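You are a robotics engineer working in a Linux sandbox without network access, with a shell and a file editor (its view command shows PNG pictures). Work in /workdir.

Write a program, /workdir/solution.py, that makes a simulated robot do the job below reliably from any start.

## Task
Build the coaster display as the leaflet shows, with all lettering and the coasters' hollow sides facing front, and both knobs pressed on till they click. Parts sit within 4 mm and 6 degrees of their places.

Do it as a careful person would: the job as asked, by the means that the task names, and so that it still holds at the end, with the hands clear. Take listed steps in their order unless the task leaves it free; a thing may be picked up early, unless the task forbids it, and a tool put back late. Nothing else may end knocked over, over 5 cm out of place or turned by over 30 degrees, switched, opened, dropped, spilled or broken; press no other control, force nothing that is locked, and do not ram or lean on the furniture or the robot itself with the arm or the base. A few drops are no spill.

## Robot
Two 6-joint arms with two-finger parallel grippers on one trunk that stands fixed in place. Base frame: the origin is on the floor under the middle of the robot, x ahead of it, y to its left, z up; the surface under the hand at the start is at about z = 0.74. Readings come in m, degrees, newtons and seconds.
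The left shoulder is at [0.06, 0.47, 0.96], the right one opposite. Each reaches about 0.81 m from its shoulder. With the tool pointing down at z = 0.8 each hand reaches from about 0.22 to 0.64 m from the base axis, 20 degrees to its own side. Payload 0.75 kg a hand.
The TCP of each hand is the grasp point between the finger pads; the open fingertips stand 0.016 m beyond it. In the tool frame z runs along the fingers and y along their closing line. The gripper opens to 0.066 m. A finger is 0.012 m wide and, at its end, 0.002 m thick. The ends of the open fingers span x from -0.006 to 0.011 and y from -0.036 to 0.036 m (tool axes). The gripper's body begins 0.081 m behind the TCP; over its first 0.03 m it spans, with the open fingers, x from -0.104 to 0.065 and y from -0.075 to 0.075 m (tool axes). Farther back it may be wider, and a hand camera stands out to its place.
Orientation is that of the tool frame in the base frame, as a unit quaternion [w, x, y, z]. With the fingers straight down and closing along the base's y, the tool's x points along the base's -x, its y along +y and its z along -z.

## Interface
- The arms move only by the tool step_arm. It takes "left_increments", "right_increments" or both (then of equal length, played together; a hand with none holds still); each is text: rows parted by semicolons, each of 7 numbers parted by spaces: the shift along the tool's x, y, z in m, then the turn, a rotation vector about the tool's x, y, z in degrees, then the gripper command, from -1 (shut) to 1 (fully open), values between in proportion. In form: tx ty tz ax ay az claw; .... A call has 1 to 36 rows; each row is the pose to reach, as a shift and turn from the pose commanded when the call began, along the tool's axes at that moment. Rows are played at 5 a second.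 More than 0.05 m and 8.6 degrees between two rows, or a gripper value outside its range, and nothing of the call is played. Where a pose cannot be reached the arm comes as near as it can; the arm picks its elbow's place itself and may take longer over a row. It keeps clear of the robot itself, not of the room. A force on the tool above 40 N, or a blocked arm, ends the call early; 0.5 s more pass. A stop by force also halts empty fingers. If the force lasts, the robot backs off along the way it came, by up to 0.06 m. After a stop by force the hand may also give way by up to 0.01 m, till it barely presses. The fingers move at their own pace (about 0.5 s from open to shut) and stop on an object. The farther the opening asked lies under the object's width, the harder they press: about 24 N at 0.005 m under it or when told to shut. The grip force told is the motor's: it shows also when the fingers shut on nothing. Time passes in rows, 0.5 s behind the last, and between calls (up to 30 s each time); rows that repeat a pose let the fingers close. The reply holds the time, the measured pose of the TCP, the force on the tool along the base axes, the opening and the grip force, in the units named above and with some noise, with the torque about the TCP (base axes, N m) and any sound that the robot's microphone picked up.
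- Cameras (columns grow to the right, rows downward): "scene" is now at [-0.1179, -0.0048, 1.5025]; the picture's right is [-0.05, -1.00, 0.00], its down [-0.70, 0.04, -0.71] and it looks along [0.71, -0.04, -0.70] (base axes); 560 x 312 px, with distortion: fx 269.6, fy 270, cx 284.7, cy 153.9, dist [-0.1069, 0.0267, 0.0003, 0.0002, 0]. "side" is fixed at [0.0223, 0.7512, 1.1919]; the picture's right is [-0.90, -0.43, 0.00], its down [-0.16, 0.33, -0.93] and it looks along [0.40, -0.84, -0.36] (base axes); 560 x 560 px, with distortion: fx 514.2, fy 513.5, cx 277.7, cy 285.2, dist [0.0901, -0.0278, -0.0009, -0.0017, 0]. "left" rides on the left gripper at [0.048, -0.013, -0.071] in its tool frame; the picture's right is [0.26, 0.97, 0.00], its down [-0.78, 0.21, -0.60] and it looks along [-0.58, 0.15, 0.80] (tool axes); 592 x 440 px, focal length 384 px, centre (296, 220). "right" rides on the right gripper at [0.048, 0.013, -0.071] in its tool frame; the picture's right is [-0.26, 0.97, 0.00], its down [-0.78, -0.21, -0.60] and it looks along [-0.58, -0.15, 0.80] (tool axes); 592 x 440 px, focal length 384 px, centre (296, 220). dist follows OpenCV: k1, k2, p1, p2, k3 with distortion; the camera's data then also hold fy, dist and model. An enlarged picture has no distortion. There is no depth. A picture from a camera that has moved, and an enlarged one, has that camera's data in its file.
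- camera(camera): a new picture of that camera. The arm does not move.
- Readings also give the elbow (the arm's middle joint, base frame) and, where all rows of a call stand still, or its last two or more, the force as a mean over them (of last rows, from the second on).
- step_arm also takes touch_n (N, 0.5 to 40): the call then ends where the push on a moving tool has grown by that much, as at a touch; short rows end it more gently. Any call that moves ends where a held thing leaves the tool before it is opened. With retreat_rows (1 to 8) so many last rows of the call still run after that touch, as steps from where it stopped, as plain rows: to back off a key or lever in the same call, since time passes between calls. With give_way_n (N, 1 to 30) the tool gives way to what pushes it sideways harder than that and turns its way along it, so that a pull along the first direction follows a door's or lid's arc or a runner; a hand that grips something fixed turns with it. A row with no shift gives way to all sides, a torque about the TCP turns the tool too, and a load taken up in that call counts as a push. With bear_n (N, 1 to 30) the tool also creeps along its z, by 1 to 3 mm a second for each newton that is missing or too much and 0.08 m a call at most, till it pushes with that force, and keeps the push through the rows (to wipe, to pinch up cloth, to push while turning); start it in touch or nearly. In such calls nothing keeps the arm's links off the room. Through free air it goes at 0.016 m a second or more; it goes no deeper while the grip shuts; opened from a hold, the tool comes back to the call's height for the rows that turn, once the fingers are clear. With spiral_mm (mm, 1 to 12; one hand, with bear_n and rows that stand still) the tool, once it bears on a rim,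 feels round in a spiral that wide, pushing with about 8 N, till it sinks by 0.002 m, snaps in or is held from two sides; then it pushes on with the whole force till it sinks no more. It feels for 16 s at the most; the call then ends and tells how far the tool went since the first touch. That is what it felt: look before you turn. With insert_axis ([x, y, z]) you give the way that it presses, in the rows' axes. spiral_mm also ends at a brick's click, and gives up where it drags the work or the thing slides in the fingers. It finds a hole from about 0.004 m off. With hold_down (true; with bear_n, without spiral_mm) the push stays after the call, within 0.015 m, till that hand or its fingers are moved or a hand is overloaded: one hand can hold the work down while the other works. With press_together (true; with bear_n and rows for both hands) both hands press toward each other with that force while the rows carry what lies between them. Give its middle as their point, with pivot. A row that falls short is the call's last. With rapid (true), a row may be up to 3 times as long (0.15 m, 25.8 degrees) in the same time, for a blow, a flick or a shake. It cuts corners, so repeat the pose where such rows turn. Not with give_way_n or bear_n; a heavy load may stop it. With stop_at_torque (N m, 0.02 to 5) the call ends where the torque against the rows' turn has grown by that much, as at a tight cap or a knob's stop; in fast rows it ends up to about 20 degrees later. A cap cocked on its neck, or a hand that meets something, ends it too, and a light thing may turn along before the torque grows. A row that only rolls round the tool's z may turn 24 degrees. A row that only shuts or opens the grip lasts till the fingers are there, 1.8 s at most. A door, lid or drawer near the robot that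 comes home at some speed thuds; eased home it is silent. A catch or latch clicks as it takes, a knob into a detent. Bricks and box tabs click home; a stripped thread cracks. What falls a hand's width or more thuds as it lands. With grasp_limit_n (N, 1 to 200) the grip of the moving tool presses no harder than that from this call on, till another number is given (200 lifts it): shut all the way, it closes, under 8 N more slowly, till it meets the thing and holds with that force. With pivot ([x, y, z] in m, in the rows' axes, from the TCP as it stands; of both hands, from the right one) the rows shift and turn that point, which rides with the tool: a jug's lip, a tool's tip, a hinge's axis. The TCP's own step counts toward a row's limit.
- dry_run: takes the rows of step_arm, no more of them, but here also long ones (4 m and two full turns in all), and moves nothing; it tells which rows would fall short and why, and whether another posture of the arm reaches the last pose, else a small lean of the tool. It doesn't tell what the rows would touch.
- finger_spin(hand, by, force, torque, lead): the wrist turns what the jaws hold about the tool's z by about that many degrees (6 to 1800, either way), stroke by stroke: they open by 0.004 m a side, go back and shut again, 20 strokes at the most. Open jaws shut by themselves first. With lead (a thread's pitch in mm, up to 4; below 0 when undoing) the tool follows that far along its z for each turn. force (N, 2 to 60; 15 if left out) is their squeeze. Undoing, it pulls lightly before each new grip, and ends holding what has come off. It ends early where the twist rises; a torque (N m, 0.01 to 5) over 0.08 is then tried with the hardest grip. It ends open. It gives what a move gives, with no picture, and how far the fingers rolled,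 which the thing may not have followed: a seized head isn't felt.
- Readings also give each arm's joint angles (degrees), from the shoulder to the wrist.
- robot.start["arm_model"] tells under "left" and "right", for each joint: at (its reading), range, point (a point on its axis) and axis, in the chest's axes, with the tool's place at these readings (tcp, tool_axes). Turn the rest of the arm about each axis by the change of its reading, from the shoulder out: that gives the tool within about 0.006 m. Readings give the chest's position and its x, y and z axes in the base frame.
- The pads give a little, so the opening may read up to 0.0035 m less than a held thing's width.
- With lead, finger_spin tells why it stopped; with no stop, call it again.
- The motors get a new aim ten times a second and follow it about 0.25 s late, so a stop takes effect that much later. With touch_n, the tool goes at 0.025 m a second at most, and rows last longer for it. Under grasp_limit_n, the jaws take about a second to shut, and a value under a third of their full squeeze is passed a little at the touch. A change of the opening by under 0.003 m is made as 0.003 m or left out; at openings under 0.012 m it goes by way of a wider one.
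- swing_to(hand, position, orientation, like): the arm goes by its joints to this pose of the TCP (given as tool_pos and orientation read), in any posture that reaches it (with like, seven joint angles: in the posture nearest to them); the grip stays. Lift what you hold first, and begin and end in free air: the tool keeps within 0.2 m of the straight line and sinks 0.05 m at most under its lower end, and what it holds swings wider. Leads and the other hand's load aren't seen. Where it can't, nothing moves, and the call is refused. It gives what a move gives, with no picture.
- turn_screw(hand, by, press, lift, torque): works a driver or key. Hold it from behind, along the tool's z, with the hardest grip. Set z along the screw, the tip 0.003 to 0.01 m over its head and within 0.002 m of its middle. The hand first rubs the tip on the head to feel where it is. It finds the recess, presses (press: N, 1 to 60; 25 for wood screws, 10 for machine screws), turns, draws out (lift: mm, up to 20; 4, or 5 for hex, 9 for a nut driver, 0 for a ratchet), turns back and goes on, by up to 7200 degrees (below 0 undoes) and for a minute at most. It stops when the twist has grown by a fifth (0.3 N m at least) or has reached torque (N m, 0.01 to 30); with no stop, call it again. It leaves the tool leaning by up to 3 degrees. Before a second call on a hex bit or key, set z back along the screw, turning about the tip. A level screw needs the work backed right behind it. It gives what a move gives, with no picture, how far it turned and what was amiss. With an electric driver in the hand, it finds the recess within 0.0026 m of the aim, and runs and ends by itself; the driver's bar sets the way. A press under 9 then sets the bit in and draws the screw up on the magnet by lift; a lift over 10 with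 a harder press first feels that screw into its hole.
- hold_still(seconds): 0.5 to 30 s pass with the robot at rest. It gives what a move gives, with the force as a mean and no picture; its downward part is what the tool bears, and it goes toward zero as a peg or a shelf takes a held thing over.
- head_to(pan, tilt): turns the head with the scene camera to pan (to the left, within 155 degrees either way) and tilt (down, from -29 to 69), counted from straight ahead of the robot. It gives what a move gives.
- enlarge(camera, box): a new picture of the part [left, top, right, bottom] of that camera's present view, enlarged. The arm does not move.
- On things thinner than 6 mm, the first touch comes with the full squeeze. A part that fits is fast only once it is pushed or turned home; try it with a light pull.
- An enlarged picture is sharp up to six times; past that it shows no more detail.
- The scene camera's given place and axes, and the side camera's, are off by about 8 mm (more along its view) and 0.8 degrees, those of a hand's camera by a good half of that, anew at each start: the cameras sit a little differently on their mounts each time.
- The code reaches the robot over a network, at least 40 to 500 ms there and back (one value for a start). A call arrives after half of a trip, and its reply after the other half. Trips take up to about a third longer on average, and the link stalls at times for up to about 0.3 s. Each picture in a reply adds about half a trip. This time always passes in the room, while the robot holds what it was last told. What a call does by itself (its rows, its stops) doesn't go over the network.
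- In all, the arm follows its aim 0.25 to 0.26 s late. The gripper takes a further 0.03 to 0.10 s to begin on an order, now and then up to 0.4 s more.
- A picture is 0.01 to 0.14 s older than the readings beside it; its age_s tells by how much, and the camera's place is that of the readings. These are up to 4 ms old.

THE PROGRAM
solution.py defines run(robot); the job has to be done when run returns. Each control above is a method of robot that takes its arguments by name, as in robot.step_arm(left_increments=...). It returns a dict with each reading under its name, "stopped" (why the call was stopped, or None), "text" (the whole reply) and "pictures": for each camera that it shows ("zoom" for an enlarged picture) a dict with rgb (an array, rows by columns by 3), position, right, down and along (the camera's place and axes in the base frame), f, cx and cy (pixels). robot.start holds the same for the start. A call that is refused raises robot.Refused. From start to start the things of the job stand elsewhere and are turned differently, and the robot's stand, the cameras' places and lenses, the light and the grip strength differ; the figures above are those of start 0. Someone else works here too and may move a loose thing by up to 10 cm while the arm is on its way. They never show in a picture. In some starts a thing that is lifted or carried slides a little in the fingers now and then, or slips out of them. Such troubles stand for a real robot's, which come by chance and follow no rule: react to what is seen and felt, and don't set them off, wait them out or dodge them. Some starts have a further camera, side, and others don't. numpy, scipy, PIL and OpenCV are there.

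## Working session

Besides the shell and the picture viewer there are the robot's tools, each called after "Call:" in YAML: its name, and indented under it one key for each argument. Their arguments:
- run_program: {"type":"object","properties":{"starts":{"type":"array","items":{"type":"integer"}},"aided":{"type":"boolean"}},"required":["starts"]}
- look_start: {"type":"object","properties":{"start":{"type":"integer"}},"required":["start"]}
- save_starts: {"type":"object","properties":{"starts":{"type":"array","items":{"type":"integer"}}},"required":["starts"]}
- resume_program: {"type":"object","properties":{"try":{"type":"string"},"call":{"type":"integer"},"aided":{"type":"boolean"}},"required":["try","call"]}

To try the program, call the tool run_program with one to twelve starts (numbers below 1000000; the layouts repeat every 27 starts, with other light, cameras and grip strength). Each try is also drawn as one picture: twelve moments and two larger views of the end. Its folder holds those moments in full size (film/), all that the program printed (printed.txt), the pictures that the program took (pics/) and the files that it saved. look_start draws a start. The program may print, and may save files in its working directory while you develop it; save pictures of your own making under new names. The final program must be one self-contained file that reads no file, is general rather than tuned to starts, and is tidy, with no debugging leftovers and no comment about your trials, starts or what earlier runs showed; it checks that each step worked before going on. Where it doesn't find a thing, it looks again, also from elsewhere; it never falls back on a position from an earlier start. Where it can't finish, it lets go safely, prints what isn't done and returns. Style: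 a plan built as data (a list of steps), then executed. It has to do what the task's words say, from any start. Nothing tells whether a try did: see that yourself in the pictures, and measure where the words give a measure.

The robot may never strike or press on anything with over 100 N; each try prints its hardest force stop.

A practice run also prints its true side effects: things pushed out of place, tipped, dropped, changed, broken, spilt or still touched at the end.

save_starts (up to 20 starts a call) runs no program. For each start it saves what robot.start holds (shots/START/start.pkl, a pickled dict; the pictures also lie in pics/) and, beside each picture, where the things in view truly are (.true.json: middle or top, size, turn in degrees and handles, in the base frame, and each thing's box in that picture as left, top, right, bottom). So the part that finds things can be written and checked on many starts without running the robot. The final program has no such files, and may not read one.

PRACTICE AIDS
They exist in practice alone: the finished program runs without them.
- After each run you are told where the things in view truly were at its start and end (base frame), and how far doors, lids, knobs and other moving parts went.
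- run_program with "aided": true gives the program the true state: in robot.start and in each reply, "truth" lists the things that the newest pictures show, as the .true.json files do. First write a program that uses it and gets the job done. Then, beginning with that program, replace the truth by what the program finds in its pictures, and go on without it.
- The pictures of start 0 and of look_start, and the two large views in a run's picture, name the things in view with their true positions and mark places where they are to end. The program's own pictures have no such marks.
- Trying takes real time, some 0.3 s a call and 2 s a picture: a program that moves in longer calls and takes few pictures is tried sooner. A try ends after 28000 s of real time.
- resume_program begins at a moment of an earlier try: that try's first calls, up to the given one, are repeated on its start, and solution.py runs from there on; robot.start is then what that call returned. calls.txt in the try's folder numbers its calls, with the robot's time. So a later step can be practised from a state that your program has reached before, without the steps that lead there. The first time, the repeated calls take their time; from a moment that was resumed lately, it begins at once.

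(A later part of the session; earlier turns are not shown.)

```bash
cd /workdir && wc -l src/*.py dev/*.py && cat src/10_geometry.py src/20_kit.py
```

```text
   193 src/10_geometry.py
   109 src/20_kit.py
   245 src/30_vision.py
   271 src/40_arm.py
   205 src/50_bench.py
   150 src/60_paths.py
   107 src/70_choice.py
   197 src/80_skills.py
   108 src/90_plan.py
    54 dev/armfit.py
    25 dev/armfit2.py
    50 dev/ba0.py
    71 dev/ba1.py
    76 dev/base.py
    22 dev/base2.py
    18 dev/cad.py
    74 dev/debug.py
    41 dev/e1.py
    23 dev/e2.py
    32 dev/e3.py
   102 dev/eng.py
    18 dev/fake.py
    32 dev/k.py
    18 dev/kin0.py
    14 dev/lay.py
     8 dev/looks.py
    22 dev/m.py
    15 dev/mont.py
    20 dev/rect.py
    28 dev/replay.py
    26 dev/t1.py
    38 dev/t2.py
    10 dev/t3.py
    11 dev/x.py
     8 dev/y.py
  2441 total
"""Builds the coaster display with two soft arms, a head camera and two hand cameras.

The program keeps a model of the bench: each thing is a few convex solids with a
pose.  Poses are found, and kept up to date, by fitting the solids' outlines to
the pictures.  The same fit calibrates the head camera and the arms.  Grasps and
paths are chosen in the model.  PLAN, at the end of the file, lists the steps.
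"""
import itertools
from dataclasses import dataclass

import cv2
import numpy as np
from scipy.ndimage import gaussian_filter1d
from scipy.optimize import least_squares
from scipy.spatial import ConvexHull
from scipy.spatial.transform import Rotation

MM = 0.001
DEG = np.pi / 180
X, Y, Z = np.eye(3)
inv = np.linalg.inv


class Failed(Exception):
    """A step, or one try at it, did not work."""


# ---------------------------------------------------------------------------
# Poses and solids
# ---------------------------------------------------------------------------

def norm(v, **options):
    return np.linalg.norm(v, axis=-1, **options)


def unit(v):
    return v / (norm(v, keepdims=True) + 1e-12)


def pose(shift=(0, 0, 0), turn=(0, 0, 0)):
    """4x4 poses from shifts and rotation vectors, which may be arrays of them."""
    shift, turn = np.broadcast_arrays(np.array(shift, float), np.array(turn, float))
    T = np.zeros(shift.shape[:-1] + (4, 4))
    matrices = Rotation.from_rotvec(turn.reshape(-1, 3).copy()).as_matrix()
    T[..., :3, :3] = matrices.reshape(shift.shape + (3,))
    T[..., :3, 3] = shift
    T[..., 3, 3] = 1
    return T


def at(x=0.0, y=0.0, z=0.0, yaw=0.0):
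    """An upright pose, from millimetres and degrees."""
    return pose(np.array([x, y, z]) * MM, Z * yaw * DEG)


def twist(T):
    """The shift and the rotation vector of poses, as six numbers each."""
    turn = Rotation.from_matrix(T[..., :3, :3].reshape(-1, 3, 3)).as_rotvec()
    return np.concatenate([T[..., :3, 3], turn.reshape(T.shape[:-2] + (3,))], -1)


def untwist(t):
    return pose(t[..., :3], t[..., 3:])


def carry(T, points):
    """Points moved by a pose, or by each of several poses."""
    return points @ np.swapaxes(T[..., :3, :3], -1, -2) + T[..., None, :3, 3]


def shifted(T, by):
    return pose(by) @ T


def between(A, B, shares):
    """Poses on the straight way from A to B."""
    return A @ untwist(np.multiply.outer(shares, twist(inv(A) @ B)))


def heading(T):
    return np.arctan2(T[1, 0] - T[0, 1], T[0, 0] + T[1, 1])


def grid(*axes):
    return np.array(list(itertools.product(*axes)), float)


def span(limit, step):
    """Values from -limit to limit, zero among them."""
    count = int(limit / step + 1e-6)
    return np.arange(-count, count + 1) * step


def block(xs, ys, zs, bevel=0.0):
    """Corners of a box with bevelled edges; all solids are given in millimetres."""
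    corners = grid(xs, ys, zs)
    inward = np.sign(corners.mean(0) - corners) * bevel
    return np.unique(np.vstack([corners + inward * (1 - axis) for axis in (X, Y, Z)]), axis=0)


def ring(radius, z, x=0.0, y=0.0, sides=20):
    angle = np.arange(sides) * 2 * np.pi / sides
    radius = radius * 3 / (2 + np.cos(np.pi / sides))
    return np.column_stack([x + radius * np.cos(angle), y + radius * np.sin(angle), 0 * angle + z])


def lathe(profile, **options):
    return np.vstack([ring(radius, z, **options) for radius, z in profile])


def patch(x, y, depth, width, z):
    corners = np.array([[-1, -1, 0], [1, -1, 0], [1, 1, 0], [-1, 1, 0]])
    return corners * [depth / 2, width / 2, 0] + [x, y, z]


class Shape:
    """Convex solids and flat marks on them, each with the name of its paint."""

    def __init__(self, solids, marks=()):
        self.hulls, self.points = [], np.vstack([points for _, points in solids]) * MM
        edges = []
        for paint, points in solids:
            points = points * MM
            hull = ConvexHull(points)
            middle = (points.min(0) + points.max(0)) / 2
            planes = np.unique(hull.equations.round(6), axis=0)
            self.hulls.append((planes, middle, norm(points - middle).max()))
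            normals = hull.equations[:, :3]
            for face, corners in enumerate(hull.simplices):
                for corner, other in enumerate(hull.neighbors[face]):
                    if paint and other > face and normals[face] @ normals[other] < 0.99999:
                        a, b = points[np.delete(corners, corner)]
                        edges.append((a, b, normals[face], normals[other],
                                      unit(normals[face] + normals[other]), paint, False))
        for paint, points in marks:
            normal = unit(np.cross(points[1] - points[0], points[2] - points[1]))
            for a, b in zip(points * MM, np.roll(points, -1, 0) * MM):
                edges.append((a, b, normal, normal, unit(np.cross(b - a, normal)), paint, True))
        if edges:
            self.a, self.b, self.face, self.other, self.out, self.paint, self.mark = map(
                np.array, zip(*edges))
        self.middle = (self.points.min(0) + self.points.max(0)) / 2
        self.radius = norm(self.points - self.middle).max()


@dataclass(eq=False)
class Body:
    """A thing in the model; base is the body that it rests on."""
    shape: Shape
    T: np.ndarray
    name: str = ""
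    kind: str = ""
    base: "Body" = None

    @property
    def middle(self):
        return carry(self.T, self.shape.middle[None])[0]

    @property
    def points(self):
        return carry(self.T, self.shape.points)


def hidden(eye, points, bodies):
    """Which of the points the bodies hide from the eye."""
    covered = np.zeros(len(points), bool)
    for body in bodies:
        back = inv(body.T)
        origin = carry(back, eye[None])[0]
        rays = carry(back, points) - origin
        lengths = (rays * rays).sum(1)
        for planes, middle, radius in body.shape.hulls:
            nearest = origin + np.clip(rays @ (middle - origin) / lengths, 0, 1)[:, None] * rays
            near = np.flatnonzero((norm(nearest - middle) < radius) & ~covered)
            if len(near):
                slope = rays[near] @ planes[:, :3].T + 1e-15
                cut = -(planes[:, :3] @ origin + planes[:, 3] + 0.4 * MM) / slope
                enter = np.where(slope < 0, cut, 0).max(1, initial=0)
                covered[near] = enter < np.where(slope > 0, cut, 1).min(1, initial=1)
    return covered


def clearance(points, radii, bodies, enough=0.04):
    """Least gap between the bodies and each row of balls (points: rows x balls x 3)."""
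    gap = np.full(points.shape[:2], enough)
    for body in bodies:
        rows, balls = np.nonzero(norm(points - body.middle) < body.shape.radius + radii + enough)
        if len(rows):
            local = carry(inv(body.T), points[rows, balls])
            for planes, _, _ in body.shape.hulls:
                distance = (local @ planes[:, :3].T + planes[:, 3]).max(1) - radii[balls]
                gap[rows, balls] = np.minimum(gap[rows, balls], distance)
    return gap.min(1)


# ---------------------------------------------------------------------------
# The kit.  Each part's x axis points away from its front, its z axis up.
# ---------------------------------------------------------------------------

TABLE_TOP = 0.740
BOARD_THICKNESS = 9
COLOURS = ("purple", "blue", "green", "yellow", "orange", "red")
SIDES = {"left": 1, "right": -1}


def coaster_shape(colour):
    disc = lathe([(49, -5), (50, -3.8), (50, 3.8), (49, 5)], sides=40)
    return Shape([(colour, disc[:, [2, 0, 1]])])


def tile_shape(colour):
    return Shape([(colour, block((-3, 3), (-25, 25), (0, 42), 0.8))])


BOARD = Shape(
    [(None, block((-170, 170), (-400, 400), (-BOARD_THICKNESS, 0))),
     ("wood", block((-150, 150), (-375.5, -255), (0, 17), 0.8)),
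     ("wood", block((95, 135), (245, 365), (0, 17), 0.8)),
     ("wood", block((-145, -45), (269.5, 340.5), (0, 17), 0.8))],
    [("grey", patch(0, 0, 339, 799, 0))])
PLINTH = Shape(
    [("stone", block((-65, 65), (-200, 200), (-32, 0), 0.8))]
    + [("brass", lathe([(4, 0), (4, 12), (2, 14)], x=38, y=y, sides=12)) for y in (53, -53)],
    [("hole", ring(10.8, 0, 38, y)) for y in (180, -180)]
    + [("hole", patch(-11, y, 15.7, 84, 0)) for y in (106, 0, -106)]
    + [("hole", patch(-47, y, 11.8, 56, 0)) for y in (53, -53)])
RISER = Shape([("wood", block((-20, 20), (-160, 160), (0, 45), 0.9))])
SIGN = Shape([("teal", block((-10, 10), (-194, 194), (0, 40), 0.8))])
POST = Shape([("wood", lathe([(7.9, 0), (7.9, 154)])),
              ("brass", lathe([(3.9, 154), (3.9, 202), (2, 204)], sides=12))])
KNOB = Shape([("pink", lathe([(6.5, 0), (10.5, 5.5), (12.5, 12), (12.3, 16.5), (10, 22),
                              (6, 25.8), (1, 27)]))])

PLINTH_HEIGHT = 42
COASTER_RACK = [at(-135 + 54 * n, -304.5 if n % 2 else -320.3, 50.6) for n in range(6)]
TILE_RACK = [at(x, 305, 4) for x in (-65, -125)]
POST_STAND = [at(115, y, 0.5) for y in (270, 340)]

# Where the leaflet puts each part, seen from the middle of the plinth's top.
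SEATS = {
    "riser": at(38, 0, 0),
    "post 1": at(38, -180, -22),
    "post 2": at(38, 180, -22),
    "black tile": at(-47, 53, -12),
    "white tile": at(-47, -53, -12),
    "purple coaster": at(38, 106, 77),
    "blue coaster": at(38, 0, 77),
    "green coaster": at(38, -106, 77),
    "yellow coaster": at(-11, 106, 32),
    "orange coaster": at(-11, 0, 32),
    "red coaster": at(-11, -106, 32),
    "sign": at(38, 0, 132),
    "knob 1": at(38, -180, 172),
    "knob 2": at(38, 180, 172),
}

FINGERS_DOWN = pose(turn=np.pi * unit(X + Y))


def grasps(points, tilts):
    """Tool poses on a part that close along its x, tilted about it, either way round."""
    return np.array([at(*point) @ pose(turn=X * tilt * DEG) @ FINGERS_DOWN @ at(yaw=roll)
                     for point in points for tilt in tilts for roll in (0, 180)])


def spins(axis, step):
    return pose(turn=np.outer(np.arange(0, 360, step) * DEG, axis))


@dataclass
class Kind:
    """How parts of one kind are handled; lengths in millimetres."""
    width: float            # between the fingers
    grasps: np.ndarray
    turns: np.ndarray       # the turns that leave the part looking the same
    sink: float             # how far it goes down from first touch to its seat
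    slack: float = 9        # between each open finger and the part
    axis: np.ndarray = 0.0  # about which it is round

    @property
    def holds(self):
        return self.turns[None] @ self.grasps[:, None]

    @property
    def gap(self):
        return (self.width + 2 * self.slack) * MM


KINDS = {
    "riser": Kind(40, grasps([(0, 0, 38)], span(35, 5)), spins(Z, 180), 14),
    "sign": Kind(20, grasps([(0, 0, 34)], span(40, 5)), spins(Z, 360), 50),
    "post": Kind(16, grasps([(0, 0, z) for z in (100, 120, 140)], range(0, 101, 10)), spins(Z, 10), 22, axis=Z),
    "tile": Kind(6, grasps([(0, 0, 42)], span(45, 5)), spins(Z, 360), 12),
    "coaster": Kind(10, grasps([(0, 0, 41)], [0]), spins(X, 5), 18, 7, axis=X),
    "knob": Kind(25, grasps([(0, 0, 14)], range(0, 51, 10)) @ at(z=-8), spins(Z, 15), 10, axis=Z),
}
# The plinth is held by a pin, or by the wall between a coaster slot and its front.
HANDLES = [
    Kind(8, at(z=9) @ grasps([(0, 0, 0)], range(0, 61, 10)) @ at(z=-12),
         np.vstack([at(38, y) @ spins(Z, 10) for y in (53, -53)]), 0),
    Kind(48, grasps([(-41, y, 8) for y in (120, -120)], span(45, 5)), spins(Z, 360), 0, 3),
]
```

```bash
cd /workdir && cat src/30_vision.py src/40_arm.py
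```

```text
# ---------------------------------------------------------------------------
# Vision: outlines of the solids, fitted to pictures
# ---------------------------------------------------------------------------

# Paint: its hue and how far that strays (degrees), then the ranges of its saturation,
# of its brightness, and of its brightness against that of its surroundings.
ANY = (0.0, 9.0)
PAINTS = {
    "purple": (275, 22, (0.22, 1.0), (0.15, 9), ANY),
    "blue": (220, 18, (0.30, 1.0), (0.15, 9), ANY),
    "green": (132, 20, (0.22, 1.0), (0.25, 9), ANY),
    "yellow": (48, 7, (0.40, 1.0), (0.30, 9), ANY),
    "orange": (24, 7, (0.42, 1.0), (0.30, 9), ANY),
    "red": (358, 9, (0.42, 1.0), (0.20, 9), ANY),
    "pink": (342, 16, (0.15, 0.55), (0.35, 9), ANY),
    "teal": (170, 18, (0.30, 1.0), (0.08, 0.7), ANY),
    "wood": (33, 9, (0.25, 0.80), (0.20, 9), ANY),
    "brass": (43, 10, (0.45, 1.0), (0.15, 9), ANY),
    "grey": (0, 180, (0.0, 0.22), (0.28, 0.8), (0, 1.05)),
    "stone": (0, 180, (0.0, 0.55), (0.55, 9), (0.98, 9)),
    "white": (0, 180, (0.0, 0.16), (0.60, 9), (1.0, 9)),
    "black": (0, 180, (0.0, 0.40), (0.0, 0.45), (0, 0.88)),
    "hole": (0, 180, (0.0, 1.0), (0.0, 0.55), (0, 0.75)),
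}


def within(value, low, high, soft):
    return np.clip(1 + np.minimum(value - low, high - value) / soft, 0, 1)


def white_of(rgb):
    """The colour of white in a picture that shows mostly table, board and walls."""
    pixels = cv2.blur(rgb.astype("f4"), (5, 5))[::3, ::3].reshape(-1, 3) + 1
    level = pixels.mean(1)
    bright = pixels[level > np.percentile(level, 55)]
    return np.median(bright / bright.mean(1, keepdims=True), 0) * np.percentile(level, 80)


def stated_pose(picture):
    u, _, v = np.linalg.svd(np.column_stack([picture[k] for k in ("right", "down", "along")]))
    T = pose(picture["position"])
    T[:3, :3] = u @ v
    return T


class View:
    """An undistorted picture and the pose T of its camera."""

    def __init__(self, picture, T, white):
        self.T = T
        self.image = (picture["rgb"] / white).astype("f4")
        self.focal = picture["f"]
        self.centre = np.array([picture["cx"], picture["cy"]]) - 0.5
        self.size = np.array(self.image.shape[1::-1])
        self.hsv = cv2.cvtColor(cv2.GaussianBlur(self.image, (0, 0), 0.8), cv2.COLOR_RGB2HSV)
        self.relative = self.hsv[..., 2] / (cv2.blur(self.hsv[..., 2], (31, 31)) + 0.01)
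        self.likenesses = {}
        self.q = self.covariance = None

    def project(self, points):
        local = (points - self.T[:3, 3]) @ self.T[:3, :3]
        depth = np.maximum(local[..., 2], 1e-3)
        return self.focal * local[..., :2] / depth[..., None] + self.centre, depth

    def shows(self, points):
        pixels, depth = self.project(points)
        return (depth > 0.02) & (pixels > 3).all(-1) & (pixels < self.size - 4).all(-1)

    def likeness(self, paint):
        """How much each pixel looks like the paint, from 0 to 1."""
        if paint not in self.likenesses:
            hue, stray, saturation, brightness, relative = PAINTS[paint]
            off = (self.hsv[..., 0] - hue + 180) % 360 - 180
            self.likenesses[paint] = (
                within(off, -stray, stray, stray * 0.7)
                * within(self.hsv[..., 1], *saturation, 0.1)
                * within(self.hsv[..., 2], *brightness, 0.1)
                * within(self.relative, *relative, 0.1)).astype("f4")
        return self.likenesses[paint]


def read_at(image, pixels):
    """Values at a table of pixel places; zero outside the picture."""
    return cv2.remap(image, pixels.astype("f4"), None, cv2.INTER_LINEAR)


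class Outline:
    """Points along those edges of a body that a view should show."""

    def __init__(self, view, body, scene=(), gap=5):
        self.view, self.body = view, body
        shape, eye = body.shape, view.T[:3, 3]
        sight = carry(inv(body.T), eye[None]) - (shape.a + shape.b) / 2
        facing, other = ((unit(sight) * face).sum(1) for face in (shape.face, shape.other))
        edges = np.flatnonzero(((facing > 0) != (other > 0)) | (shape.mark & (facing > 0.2)))
        along = (shape.b - shape.a)[edges]
        length = norm(np.cross(along, unit(sight[edges]))) / np.maximum(norm(sight[edges]), 0.1)
        ends = np.cumsum(np.minimum(length * view.focal / gap, 200))
        marks = np.arange(0.5, ends[-1])
        index = np.searchsorted(ends, marks)
        starts = np.r_[0, ends[:-1]][index]
        share = (marks - starts) / (ends[index] - starts)
        points = shape.a[edges[index]] + share[:, None] * along[index]
        seen = view.shows(carry(body.T, points))
        seen[seen] = ~hidden(eye, carry(body.T, points[seen]), {body, *scene})
        self.share_seen = seen.mean() if len(seen) else 0.0
        self.points, index = points[seen], index[seen]
        self.paint = shape.paint[edges[index]]
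        pixels = self.pixels(body.T)
        tangent = self.pixels(body.T, unit(along[index]) * 1e-4) - pixels
        outward = self.pixels(body.T, shape.out[edges[index]] * 1e-4) - pixels
        normal = unit(tangent[:, ::-1] * [1, -1])
        self.normals = normal * np.sign((normal * outward).sum(1, keepdims=True))

    def __len__(self):
        return len(self.points)

    def pixels(self, T, offset=0.0):
        return self.view.project(carry(T, self.points + offset))[0]

    def likeness(self, pixels):
        """How like its own paint each point is, at a table of places (rows x points)."""
        values = np.zeros(pixels.shape[:2], "f4")
        for paint in set(self.paint):
            mine = self.paint == paint
            values[:, mine] = read_at(self.view.likeness(paint), pixels[:, mine])
        return values

    def contrast(self, poses, width):
        """For each pose of the body, the sum of paint inside less paint outside the outline."""
        sums = []
        for first in range(0, len(poses), 2000):
            pixels = self.pixels(poses[first:first + 2000])
            inside = self.likeness(pixels - width * self.normals)
            sums.append((inside * (1 - 0.8 * self.likeness(pixels + width * self.normals))).sum(1))
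        return np.concatenate(sums)

    def edges(self, reach):
        """Offset (px) of the likeliest edge along each normal, and a weight for it."""
        view, normals = self.view, self.normals
        steps = span(reach + 5, 0.5)
        pixels = self.pixels(self.body.T) + steps[:, None, None] * normals
        colours = sum(read_at(view.image, pixels + side * normals[:, ::-1] * [1, -1])
                      for side in (-1.2, 0, 1.2)) / 3
        slope = norm(gaussian_filter1d(colours, 1.6, axis=0, order=1))
        paint = self.likeness(pixels)
        inside = np.maximum(np.roll(paint, 4, 0), np.roll(paint, 7, 0))
        outside = np.minimum(np.roll(paint, -4, 0), np.roll(paint, -7, 0))
        before, after = np.roll(slope, 1, 0), np.roll(slope, -1, 0)
        weight = ((slope > before) & (slope >= after)) * np.clip(slope / 0.03 - 0.2, 0, 1)
        weight *= inside * (1 - 0.8 * outside) * (abs(steps) <= reach)[:, None]
        nearness = np.exp(-(steps / reach) ** 2)[:, None]
        best = (weight * nearness * slope ** 0.3).argmax(0), np.arange(len(self))
        curve = np.minimum(before[best] - 2 * slope[best] + after[best], -1e-9)
        fine = np.clip(0.25 * (before[best] - after[best]) / curve, -0.5, 0.5)
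        return steps[best[0]] + fine, weight[best]

    def gradient(self):
        """The points in the world, and how a shift of each moves it along its normal (px/m)."""
        world = carry(self.body.T, self.points)
        local = carry(inv(self.view.T), world)
        sideways = (self.normals * local[:, :2]).sum(1) / local[:, 2]
        gradient = np.column_stack([self.normals, -sideways]) * self.view.focal / local[:, 2:]
        return world, gradient @ self.view.T[:3, :3].T


def outlines(views, bodies, scene, gap=5):
    found = (Outline(view, body, scene, gap) for view in views for body in bodies)
    return [outline for outline in found if len(outline) >= 4]


class Free:
    """An unknown motion that some views and bodies share, with its spread (mm, degrees)."""

    def __init__(self, members, frame, shift, turn):
        self.members, self.frame = list(members), frame.copy()
        self.spread = np.r_[np.ones(3) * shift * MM, np.ones(3) * turn * DEG] + 1e-7
        self.moved = np.zeros(6)

    def move(self, step):
        motion = self.frame @ untwist(step) @ inv(self.frame)
        for member in self.members:
            member.T = motion @ member.T
        self.moved += step

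    def columns(self, world, gradient):
        axes = self.frame[:3, :3]
        return np.hstack([gradient @ axes, np.cross(world - self.frame[:3, 3], gradient) @ axes])


def fit(views, bodies, scene, frees, reach=8):
    """Moves the frees till the bodies' outlines lie on the edges in the views.

    Returns the covariance of the frees' motions.
    """
    prior = np.concatenate([free.spread for free in frees]) ** -2.0
    for turn, reach in enumerate(np.geomspace(reach, 2.5, 6)):
        if turn % 3 == 0:
            lines = outlines(views, bodies, scene)
        rows, offsets, weights = [np.zeros((0, len(prior)))], [[]], [[]]
        for line in lines:
            offset, weight = line.edges(reach)
            world, gradient = line.gradient()
            rows.append(np.hstack([
                free.columns(world, gradient)
                * ((line.body in free.members) - (line.view in free.members)) for free in frees]))
            noise = 0.5 ** 2 + (0.3 * MM * norm(gradient)) ** 2
            offsets.append(offset)
            weights.append(weight / noise * min(1, 30 / len(line)))
        J, offset, weight = np.vstack(rows), np.concatenate(offsets), np.concatenate(weights)
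        pull = prior * np.concatenate([free.moved for free in frees])
        step = np.zeros(len(prior))
        for softness in (1.0, 0.5, 0.3, 0.3):
            trust = weight / (1 + ((offset - J @ step) / (softness * reach)) ** 2) ** 2
            information = J.T @ (J * trust[:, None]) + np.diag(prior)
            step = np.linalg.solve(information, J.T @ (trust * offset) - pull)
        for free, part in zip(frees, step.reshape(-1, 6)):
            free.move(part)
    return inv(information)


def agreement(views, body, scene):
    """The share of a body's visible outline that lies on edges of its paint."""
    good = count = 0
    for line in outlines(views, [body], scene, 3):
        slack = 1.0 + 0.7 * MM * norm(line.gradient()[1])
        offset, weight = line.edges(slack.max() + 1)
        good += (np.minimum(2 * weight, 1) * (abs(offset) < slack)).sum()
        count += len(line)
    return good / max(count, 8)


def sweep(views, bodies, scene, motions, width=2.0):
    """The best of some motions (in the world) for bodies that move together, and its score."""
    lines = outlines(views, bodies, scene, 6)
    score = sum(line.contrast(motions @ line.body.T, width) for line in lines) + np.zeros(len(motions))
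    return motions[score.argmax()], score.max() / max(8, sum(map(len, lines)))


def flat_motions(centre, reach, step, turn=0.0, turn_step=1.0):
    """Level shifts (mm) and turns (degrees) about a point."""
    table = grid(span(reach[0], step), span(reach[1], step), span(turn, turn_step))
    return pose(centre + table * [MM, MM, 0], table * Z * DEG) @ pose(-centre)


# ---------------------------------------------------------------------------
# The arms
# ---------------------------------------------------------------------------

ELBOW_OFFSET, LINK, HAND_LENGTH = 0.0595, 0.3, 0.2
JOINT_STEPS = np.array([[0, 0, 0], [0, 0, 0], [ELBOW_OFFSET, 0, LINK],
                        [0, 0, LINK], [0, 0, 0], [0, 0, HAND_LENGTH]])
JOINT_AXES = np.array([Z, Y, Y, Z, Y, Z])
JOINT_LOW = np.array([-100, -80, 24, -165, 12, -168]) * DEG
JOINT_HIGH = np.array([120, 66, 160, 165, 120, 168]) * DEG
JOINT_STIFFNESS = np.array([67, 250, 230, 63, 160, 31])                # N m per radian
JOINT_STICKING = np.array([0.3, 0.5, 0.25, 0.13, 0.2, 0.3]) * DEG
JOINT_SAG = np.array([0, 0.75, 0.55, 0, 0, 0]) * DEG
FULL_OPENING = 0.066
LEVEL_JOINTS = np.array([1, 0, 0, 0, 0, 1], bool)
HOME = np.array([0, -31, 112, 0, 99, 0]) * DEG

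FINGER = np.vstack([block((-4.5, 9.5), (-1, 3), (17, 17.5)), block((-22, 23), (3, 25), (-36, -35)),
                    block((-29, 29), (4, 28), (-58, -48)), block((-20, 20), (5, 28), (-75, -74))])
FINGERS = [Shape([(None, FINGER * [1, side, 1])]) for side in (1, -1)]
PALM = Shape([(None, block((-22, 32), (-78, 78), (-101, -76))),
              (None, block((-41, 20), (-31, 31), (-215, -98))),
              (None, block((-112, -39), (-24, 24), (-140, -94))),
              (None, block((30, 68), (-28, 28), (-98, -83)))])
FOREARM = Shape([(None, block((-36, 36), (-36, 36), (-330, 0)))])
# Balls (x, y, z, radius) that fill a finger and the rest of the hand.
FINGER_BALLS = np.array([
    (x + side * (width - radius), y, z, radius) for side in (-1, 0, 1)
    for x, width, y, z, radius in [
        (2.5, 6, 1, 15, 1), (2.5, 7.5, 2.3, 10, 1.8), (2, 9.5, 3.7, 4, 2.8), (2, 12, 5.7, -4, 4.2),
        (1, 15, 8, -14, 6), (1, 19, 11, -26, 8), (0, 24, 14, -40, 10), (0, 28, 15, -54, 11),
        (0, 20, 16, -68, 11)]]) * MM
PALM_BALLS = np.array(
    [(x, y, -87, 14) for x in (-8, 18) for y in span(66, 16.5)]
    + [(-14, 0, -116, 34), (-88, 0, -117, 30), (-55, 0, -125, 22), (53, 8, -82, 16),
       (53, -8, -82, 16), (0, 0, -160, 34), (0, 0, -200, 34)]) * MM


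def joint_frames(q):
    """Frames of the six joints seen from the shoulder; the last one is the tool's."""
    steps = pose(JOINT_STEPS, JOINT_AXES * q[..., None])
    for joint in range(1, 6):
        steps[..., joint, :, :] = steps[..., joint - 1, :, :] @ steps[..., joint, :, :]
    return steps


def forward(q):
    return joint_frames(q)[..., 5, :, :]


def inverse(T):
    """Joint angles for tool poses seen from the shoulder; the elbow's is 0 if out of reach."""
    x, y, z = np.moveaxis(T[..., :3, 3] - HAND_LENGTH * T[..., :3, 2], -1, 0)
    upper, crook = np.hypot(ELBOW_OFFSET, LINK), np.arctan2(ELBOW_OFFSET, LINK)
    cosine = (x * x + y * y + z * z - upper ** 2 - LINK ** 2) / (2 * upper * LINK)
    bend = np.arccos(np.clip(cosine, -1, 1))
    yaw = np.arctan2(y, x)
    lift = (np.arctan2(np.hypot(x, y), z) - crook
            - np.arctan2(LINK * np.sin(bend), upper + LINK * np.cos(bend)))
    forearm = pose(turn=yaw[..., None] * Z) @ pose(turn=(lift + bend + crook)[..., None] * Y)
    W = inv(forearm) @ T
    return np.stack([yaw, lift, np.where(cosine > 1, 0, bend + crook),
                     np.arctan2(W[..., 1, 2], W[..., 0, 2]), np.arccos(np.clip(W[..., 2, 2], -1, 1)),
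                     np.arctan2(W[..., 2, 1], -W[..., 2, 0])], -1)


def jacobian(q):
    frames = joint_frames(q)
    axes = np.einsum("jab,jb->ja", frames[:, :3, :3], JOINT_AXES)
    return np.hstack([np.cross(axes, frames[5, :3, 3] - frames[:, :3, 3]), axes]).T


def joint_room(q):
    """The angle by which the nearest joint is short of the end of its useful range."""
    return np.minimum(q - JOINT_LOW, JOINT_HIGH - q).min(-1)


class Arm:
    """One arm: its readings, its calibration and what it holds."""

    def __init__(self, side, start):
        sign = SIDES[side]
        self.side = side
        self.signs = np.array([-sign, 1, 1, -sign, 1, -sign])
        self.shoulder = pose([0.06, 0.47 * sign, 0.96])
        self.held = self.in_hand = self.white = None
        self.read(start)
        self.stated_mount = (at(yaw=-14.87 * sign) @ pose([0.0497, 0, -0.071], -36.66 * DEG * Y)
                             @ at(yaw=90))
        self.set_errors(np.zeros(18))
        self.aim = self.q.copy()
        self.stuck, self.lead = np.zeros(6), -JOINT_SAG
        self.gap = FULL_OPENING

    def read(self, reply):
        """Takes the readings; the tool's place refines the rounded joint angles."""
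        q = np.delete(reply[self.side + "_joint angles"], 2) * DEG * self.signs
        miss = reply[self.side + "_tool_pos"] - (self.shoulder @ forward(q))[:3, 3]
        J = jacobian(q)[:3]
        self.q = q + J.T @ np.linalg.solve(J @ J.T + 0.01 * np.eye(3), miss)
        self.opening = reply[self.side + "_opening"]
        self.force = np.array(reply[self.side + "_wrist_force"])

    def read_picture(self, picture):
        """Takes the joint angles from the stated place of the hand camera, which is fresher."""
        q = inverse(inv(self.shoulder) @ stated_pose(picture) @ inv(self.stated_mount))
        if abs(q - self.q).max() < 3 * DEG:
            self.q = q

    def set_errors(self, errors):
        """The joints' zero errors, then the shoulder's and the camera's misplacements."""
        self.errors, self.zero = errors, errors[:6]
        self.T = self.shoulder @ untwist(errors[6:12])
        self.mount = self.stated_mount @ untwist(errors[12:])

    def tool(self, q=None):
        return self.T @ forward((self.q if q is None else q) + self.zero)

    def solve(self, T):
        return inverse(inv(self.T) @ T) - self.zero

    def calibrate(self, views):
        """Fits the arm's errors to views of its camera, whose poses have been measured."""
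        floor = np.diag(np.repeat([0.3 * MM, 0.06 * DEG], 3) ** 2)
        angles, cameras = np.array([view.q for view in views]), np.array([view.T for view in views])
        scales = inv(np.linalg.cholesky([view.covariance + floor for view in views]))
        spread = np.r_[np.full(6, 2 * DEG), np.repeat([12 * MM, DEG, 5 * MM, 0.5 * DEG], 3)]

        def misses(errors):
            self.set_errors(errors * spread)
            off = twist(inv(cameras) @ self.tool(angles) @ self.mount)
            return np.r_[np.einsum("nab,nb->na", scales, off).ravel(), errors]

        best = least_squares(misses, self.errors / spread, loss="soft_l1", f_scale=2, ftol=1e-4)
        self.set_errors(best.x * spread)

    def bodies(self):
        """The hand and forearm as bodies that hide things and stand in the way."""
        frames = self.T @ joint_frames(self.q + self.zero)
        fingers = [Body(shape, frames[5] @ pose(Y * side * self.opening / 2))
                   for shape, side in zip(FINGERS, (1, -1))]
        return fingers + [Body(PALM, frames[5]), Body(FOREARM, frames[3])]

    def balls(self, q, opening):
        """Centres and radii of balls that fill the hand and forearm, for rows of joint angles."""
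        frames = self.T @ joint_frames(q + self.zero)
        finger = FINGER_BALLS + [0, opening / 2, 0, 0]
        hand = np.vstack([finger, finger * [1, -1, 1, 1], PALM_BALLS])
        forearm = np.outer(np.linspace(-0.3, -0.04, 7), Z)
        centres = np.hstack([carry(frames[:, 5], hand[:, :3]), carry(frames[:, 3], forearm)])
        return centres, np.r_[hand[:, 3], np.full(7, 38 * MM)]

    def yielding(self, force):
        """How far the aim must lead the joints for the tool to push with this force."""
        return jacobian(self.q)[:3].T @ (force @ self.T[:3, :3]) / JOINT_STIFFNESS

    def rows(self, aims):
        """The text of step_arm's rows for these joint aims, which become the last ones given."""
        steps = twist(inv(forward(self.aim)) @ forward(aims)) / np.repeat([1, DEG], 3)
        for aim in aims:
            self.stuck = np.clip(self.stuck + (aim - self.aim) / JOINT_STICKING, -1, 1)
            self.aim = aim.copy()
        claw = np.clip(2 * self.gap / FULL_OPENING - 1, -1, 1)
        return "; ".join(" ".join(f"{value:.6f}" for value in (*step, claw)) for step in steps)


def paced(paths, pace):
    """Cuts paths of joint angles, played together, into rows no longer than pace."""
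    corners = np.arange(len(paths[0]))
    fine = np.linspace(0, corners[-1], 24 * corners[-1] + 1)

    def along(path, places):
        return np.column_stack([np.interp(places, corners, joint) for joint in np.transpose(path)])

    cost = 1e-9
    for path in paths:
        q = along(path, fine)
        steps = twist(inv(forward(q[:-1])) @ forward(q[1:]))
        turn = np.maximum(norm(steps[:, 3:]), abs(np.diff(q, axis=0)).max(1))
        cost = np.maximum(cost, np.maximum(norm(steps[:, :3]) / pace, turn / min(7 * DEG, 4 * pace)))
    total = np.r_[0, np.cumsum(cost)]
    places = np.interp(np.linspace(0, total[-1], int(total[-1]) + 2)[1:], total, fine)
    return [along(path, places) for path in paths]


class Machine:
    """The link to the robot, and the arms' elementary moves."""

    def __init__(self, robot):
        self.robot = robot
        self.arms = [Arm(side, robot.start) for side in SIDES]
        self.heard = ""

    def call(self, control, **arguments):
        try:
            reply = getattr(self.robot, control)(**arguments)
        except self.robot.Refused as refusal:
            raise Failed(f"{control} was refused: {refusal}") from refusal
        if "left_tool_pos" in reply:
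            for arm in self.arms:
                arm.read(reply)
        self.heard += reply["text"].lower()
        return reply

    def swing(self, arm, q):
        """Goes to joint angles by swing_to, after which the arm's aim is known exactly."""
        T = arm.shoulder @ forward(q)
        quaternion = np.roll(Rotation.from_matrix(T[:3, :3]).as_quat(), 1)
        self.call("swing_to", hand=arm.side, position=T[:3, 3].tolist(),
                  orientation=quaternion.tolist(), like=np.insert(q * arm.signs / DEG, 2, 0).tolist())
        arm.aim = q.copy()

    def play(self, ways, pace=0.04, rest=1):
        """Leads each arm's aim through the joint angles given for it."""
        paths = paced([[arm.aim, *way] for arm, way in ways.items()], pace)
        paths = [np.vstack([path] + [path[-1]] * rest) for path in paths]
        for first in range(0, len(paths[0]), 36):
            self.send({arm: path[first:first + 36] for arm, path in zip(ways, paths)})

    def send(self, rows):
        reply = self.call("step_arm", **{arm.side + "_increments": arm.rows(aims) for arm, aims in rows.items()})
        if reply["stopped"]:
            for arm in rows:
                arm.aim = arm.q - JOINT_SAG
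            raise Failed(f"the move was stopped: {reply['stopped']}")

    def grip(self, arms, gap):
        """Opens or shuts the fingers to a gap; 0 grips."""
        for arm in arms:
            arm.gap = gap
        self.play({arm: [arm.aim] for arm in arms}, rest=3)

    def steer(self, arm, way, pace):
        """Moves the joints along a way, with the aim leading by what friction and sag take."""
        way = np.array(way)
        if joint_room(way).min() < -6 * DEG or abs(np.diff([arm.q, *way], axis=0)).max() > 1:
            raise Failed(f"the {arm.side} arm cannot reach that far")
        change = way[-1] - arm.q
        turning = (abs(change) > 0.08 * DEG) * (np.sign(change) - arm.stuck)
        self.play({arm: way + arm.aim - arm.q + turning * JOINT_STICKING}, pace)
        arm.lead = arm.aim - arm.q

    def glide(self, arm, T, pace=0.012):
        """Moves the tool straight to T."""
        count = 2 + int(norm((T - arm.tool())[:3, 3]) / 0.015)
        self.steer(arm, arm.solve(between(arm.tool(), T, np.arange(1, count + 1) / count)), pace)

    def creep(self, arm, T, learning=0.2):
        """Goes on a short way from a glide, precisely.

        The joints that bear weight keep their lead, which is learnt slowly, as they move in jerks.
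        The others get a brief push and are then left at ease.
        """
        goal = arm.solve(T)
        end = goal + arm.lead * ~LEVEL_JOINTS
        wanted = abs(goal - arm.q) > 0.13 * JOINT_STICKING * [1, 1, 1, 1, 1, 4]
        pushed = end + 0.8 * JOINT_STICKING * np.sign(goal - arm.q) * wanted
        ramp = np.where(LEVEL_JOINTS, pushed, np.linspace(arm.aim, end, 4)[1:])
        self.send({arm: np.vstack([ramp, end])})
        arm.lead = arm.lead + learning * (goal - arm.q)

    def push(self, arm, T, forces, pace=0.006):
        """Aims at T and adds these forces, one after the other."""
        self.play({arm: [arm.solve(T) + arm.lead * ~LEVEL_JOINTS + arm.yielding(force)
                         for force in forces]}, pace)

    def relax(self, arms):
        """Takes the lead out of the aims, so that the hands push on nothing."""
        self.play({arm: [arm.q - JOINT_SAG] for arm in arms}, 0.005, rest=2)
```

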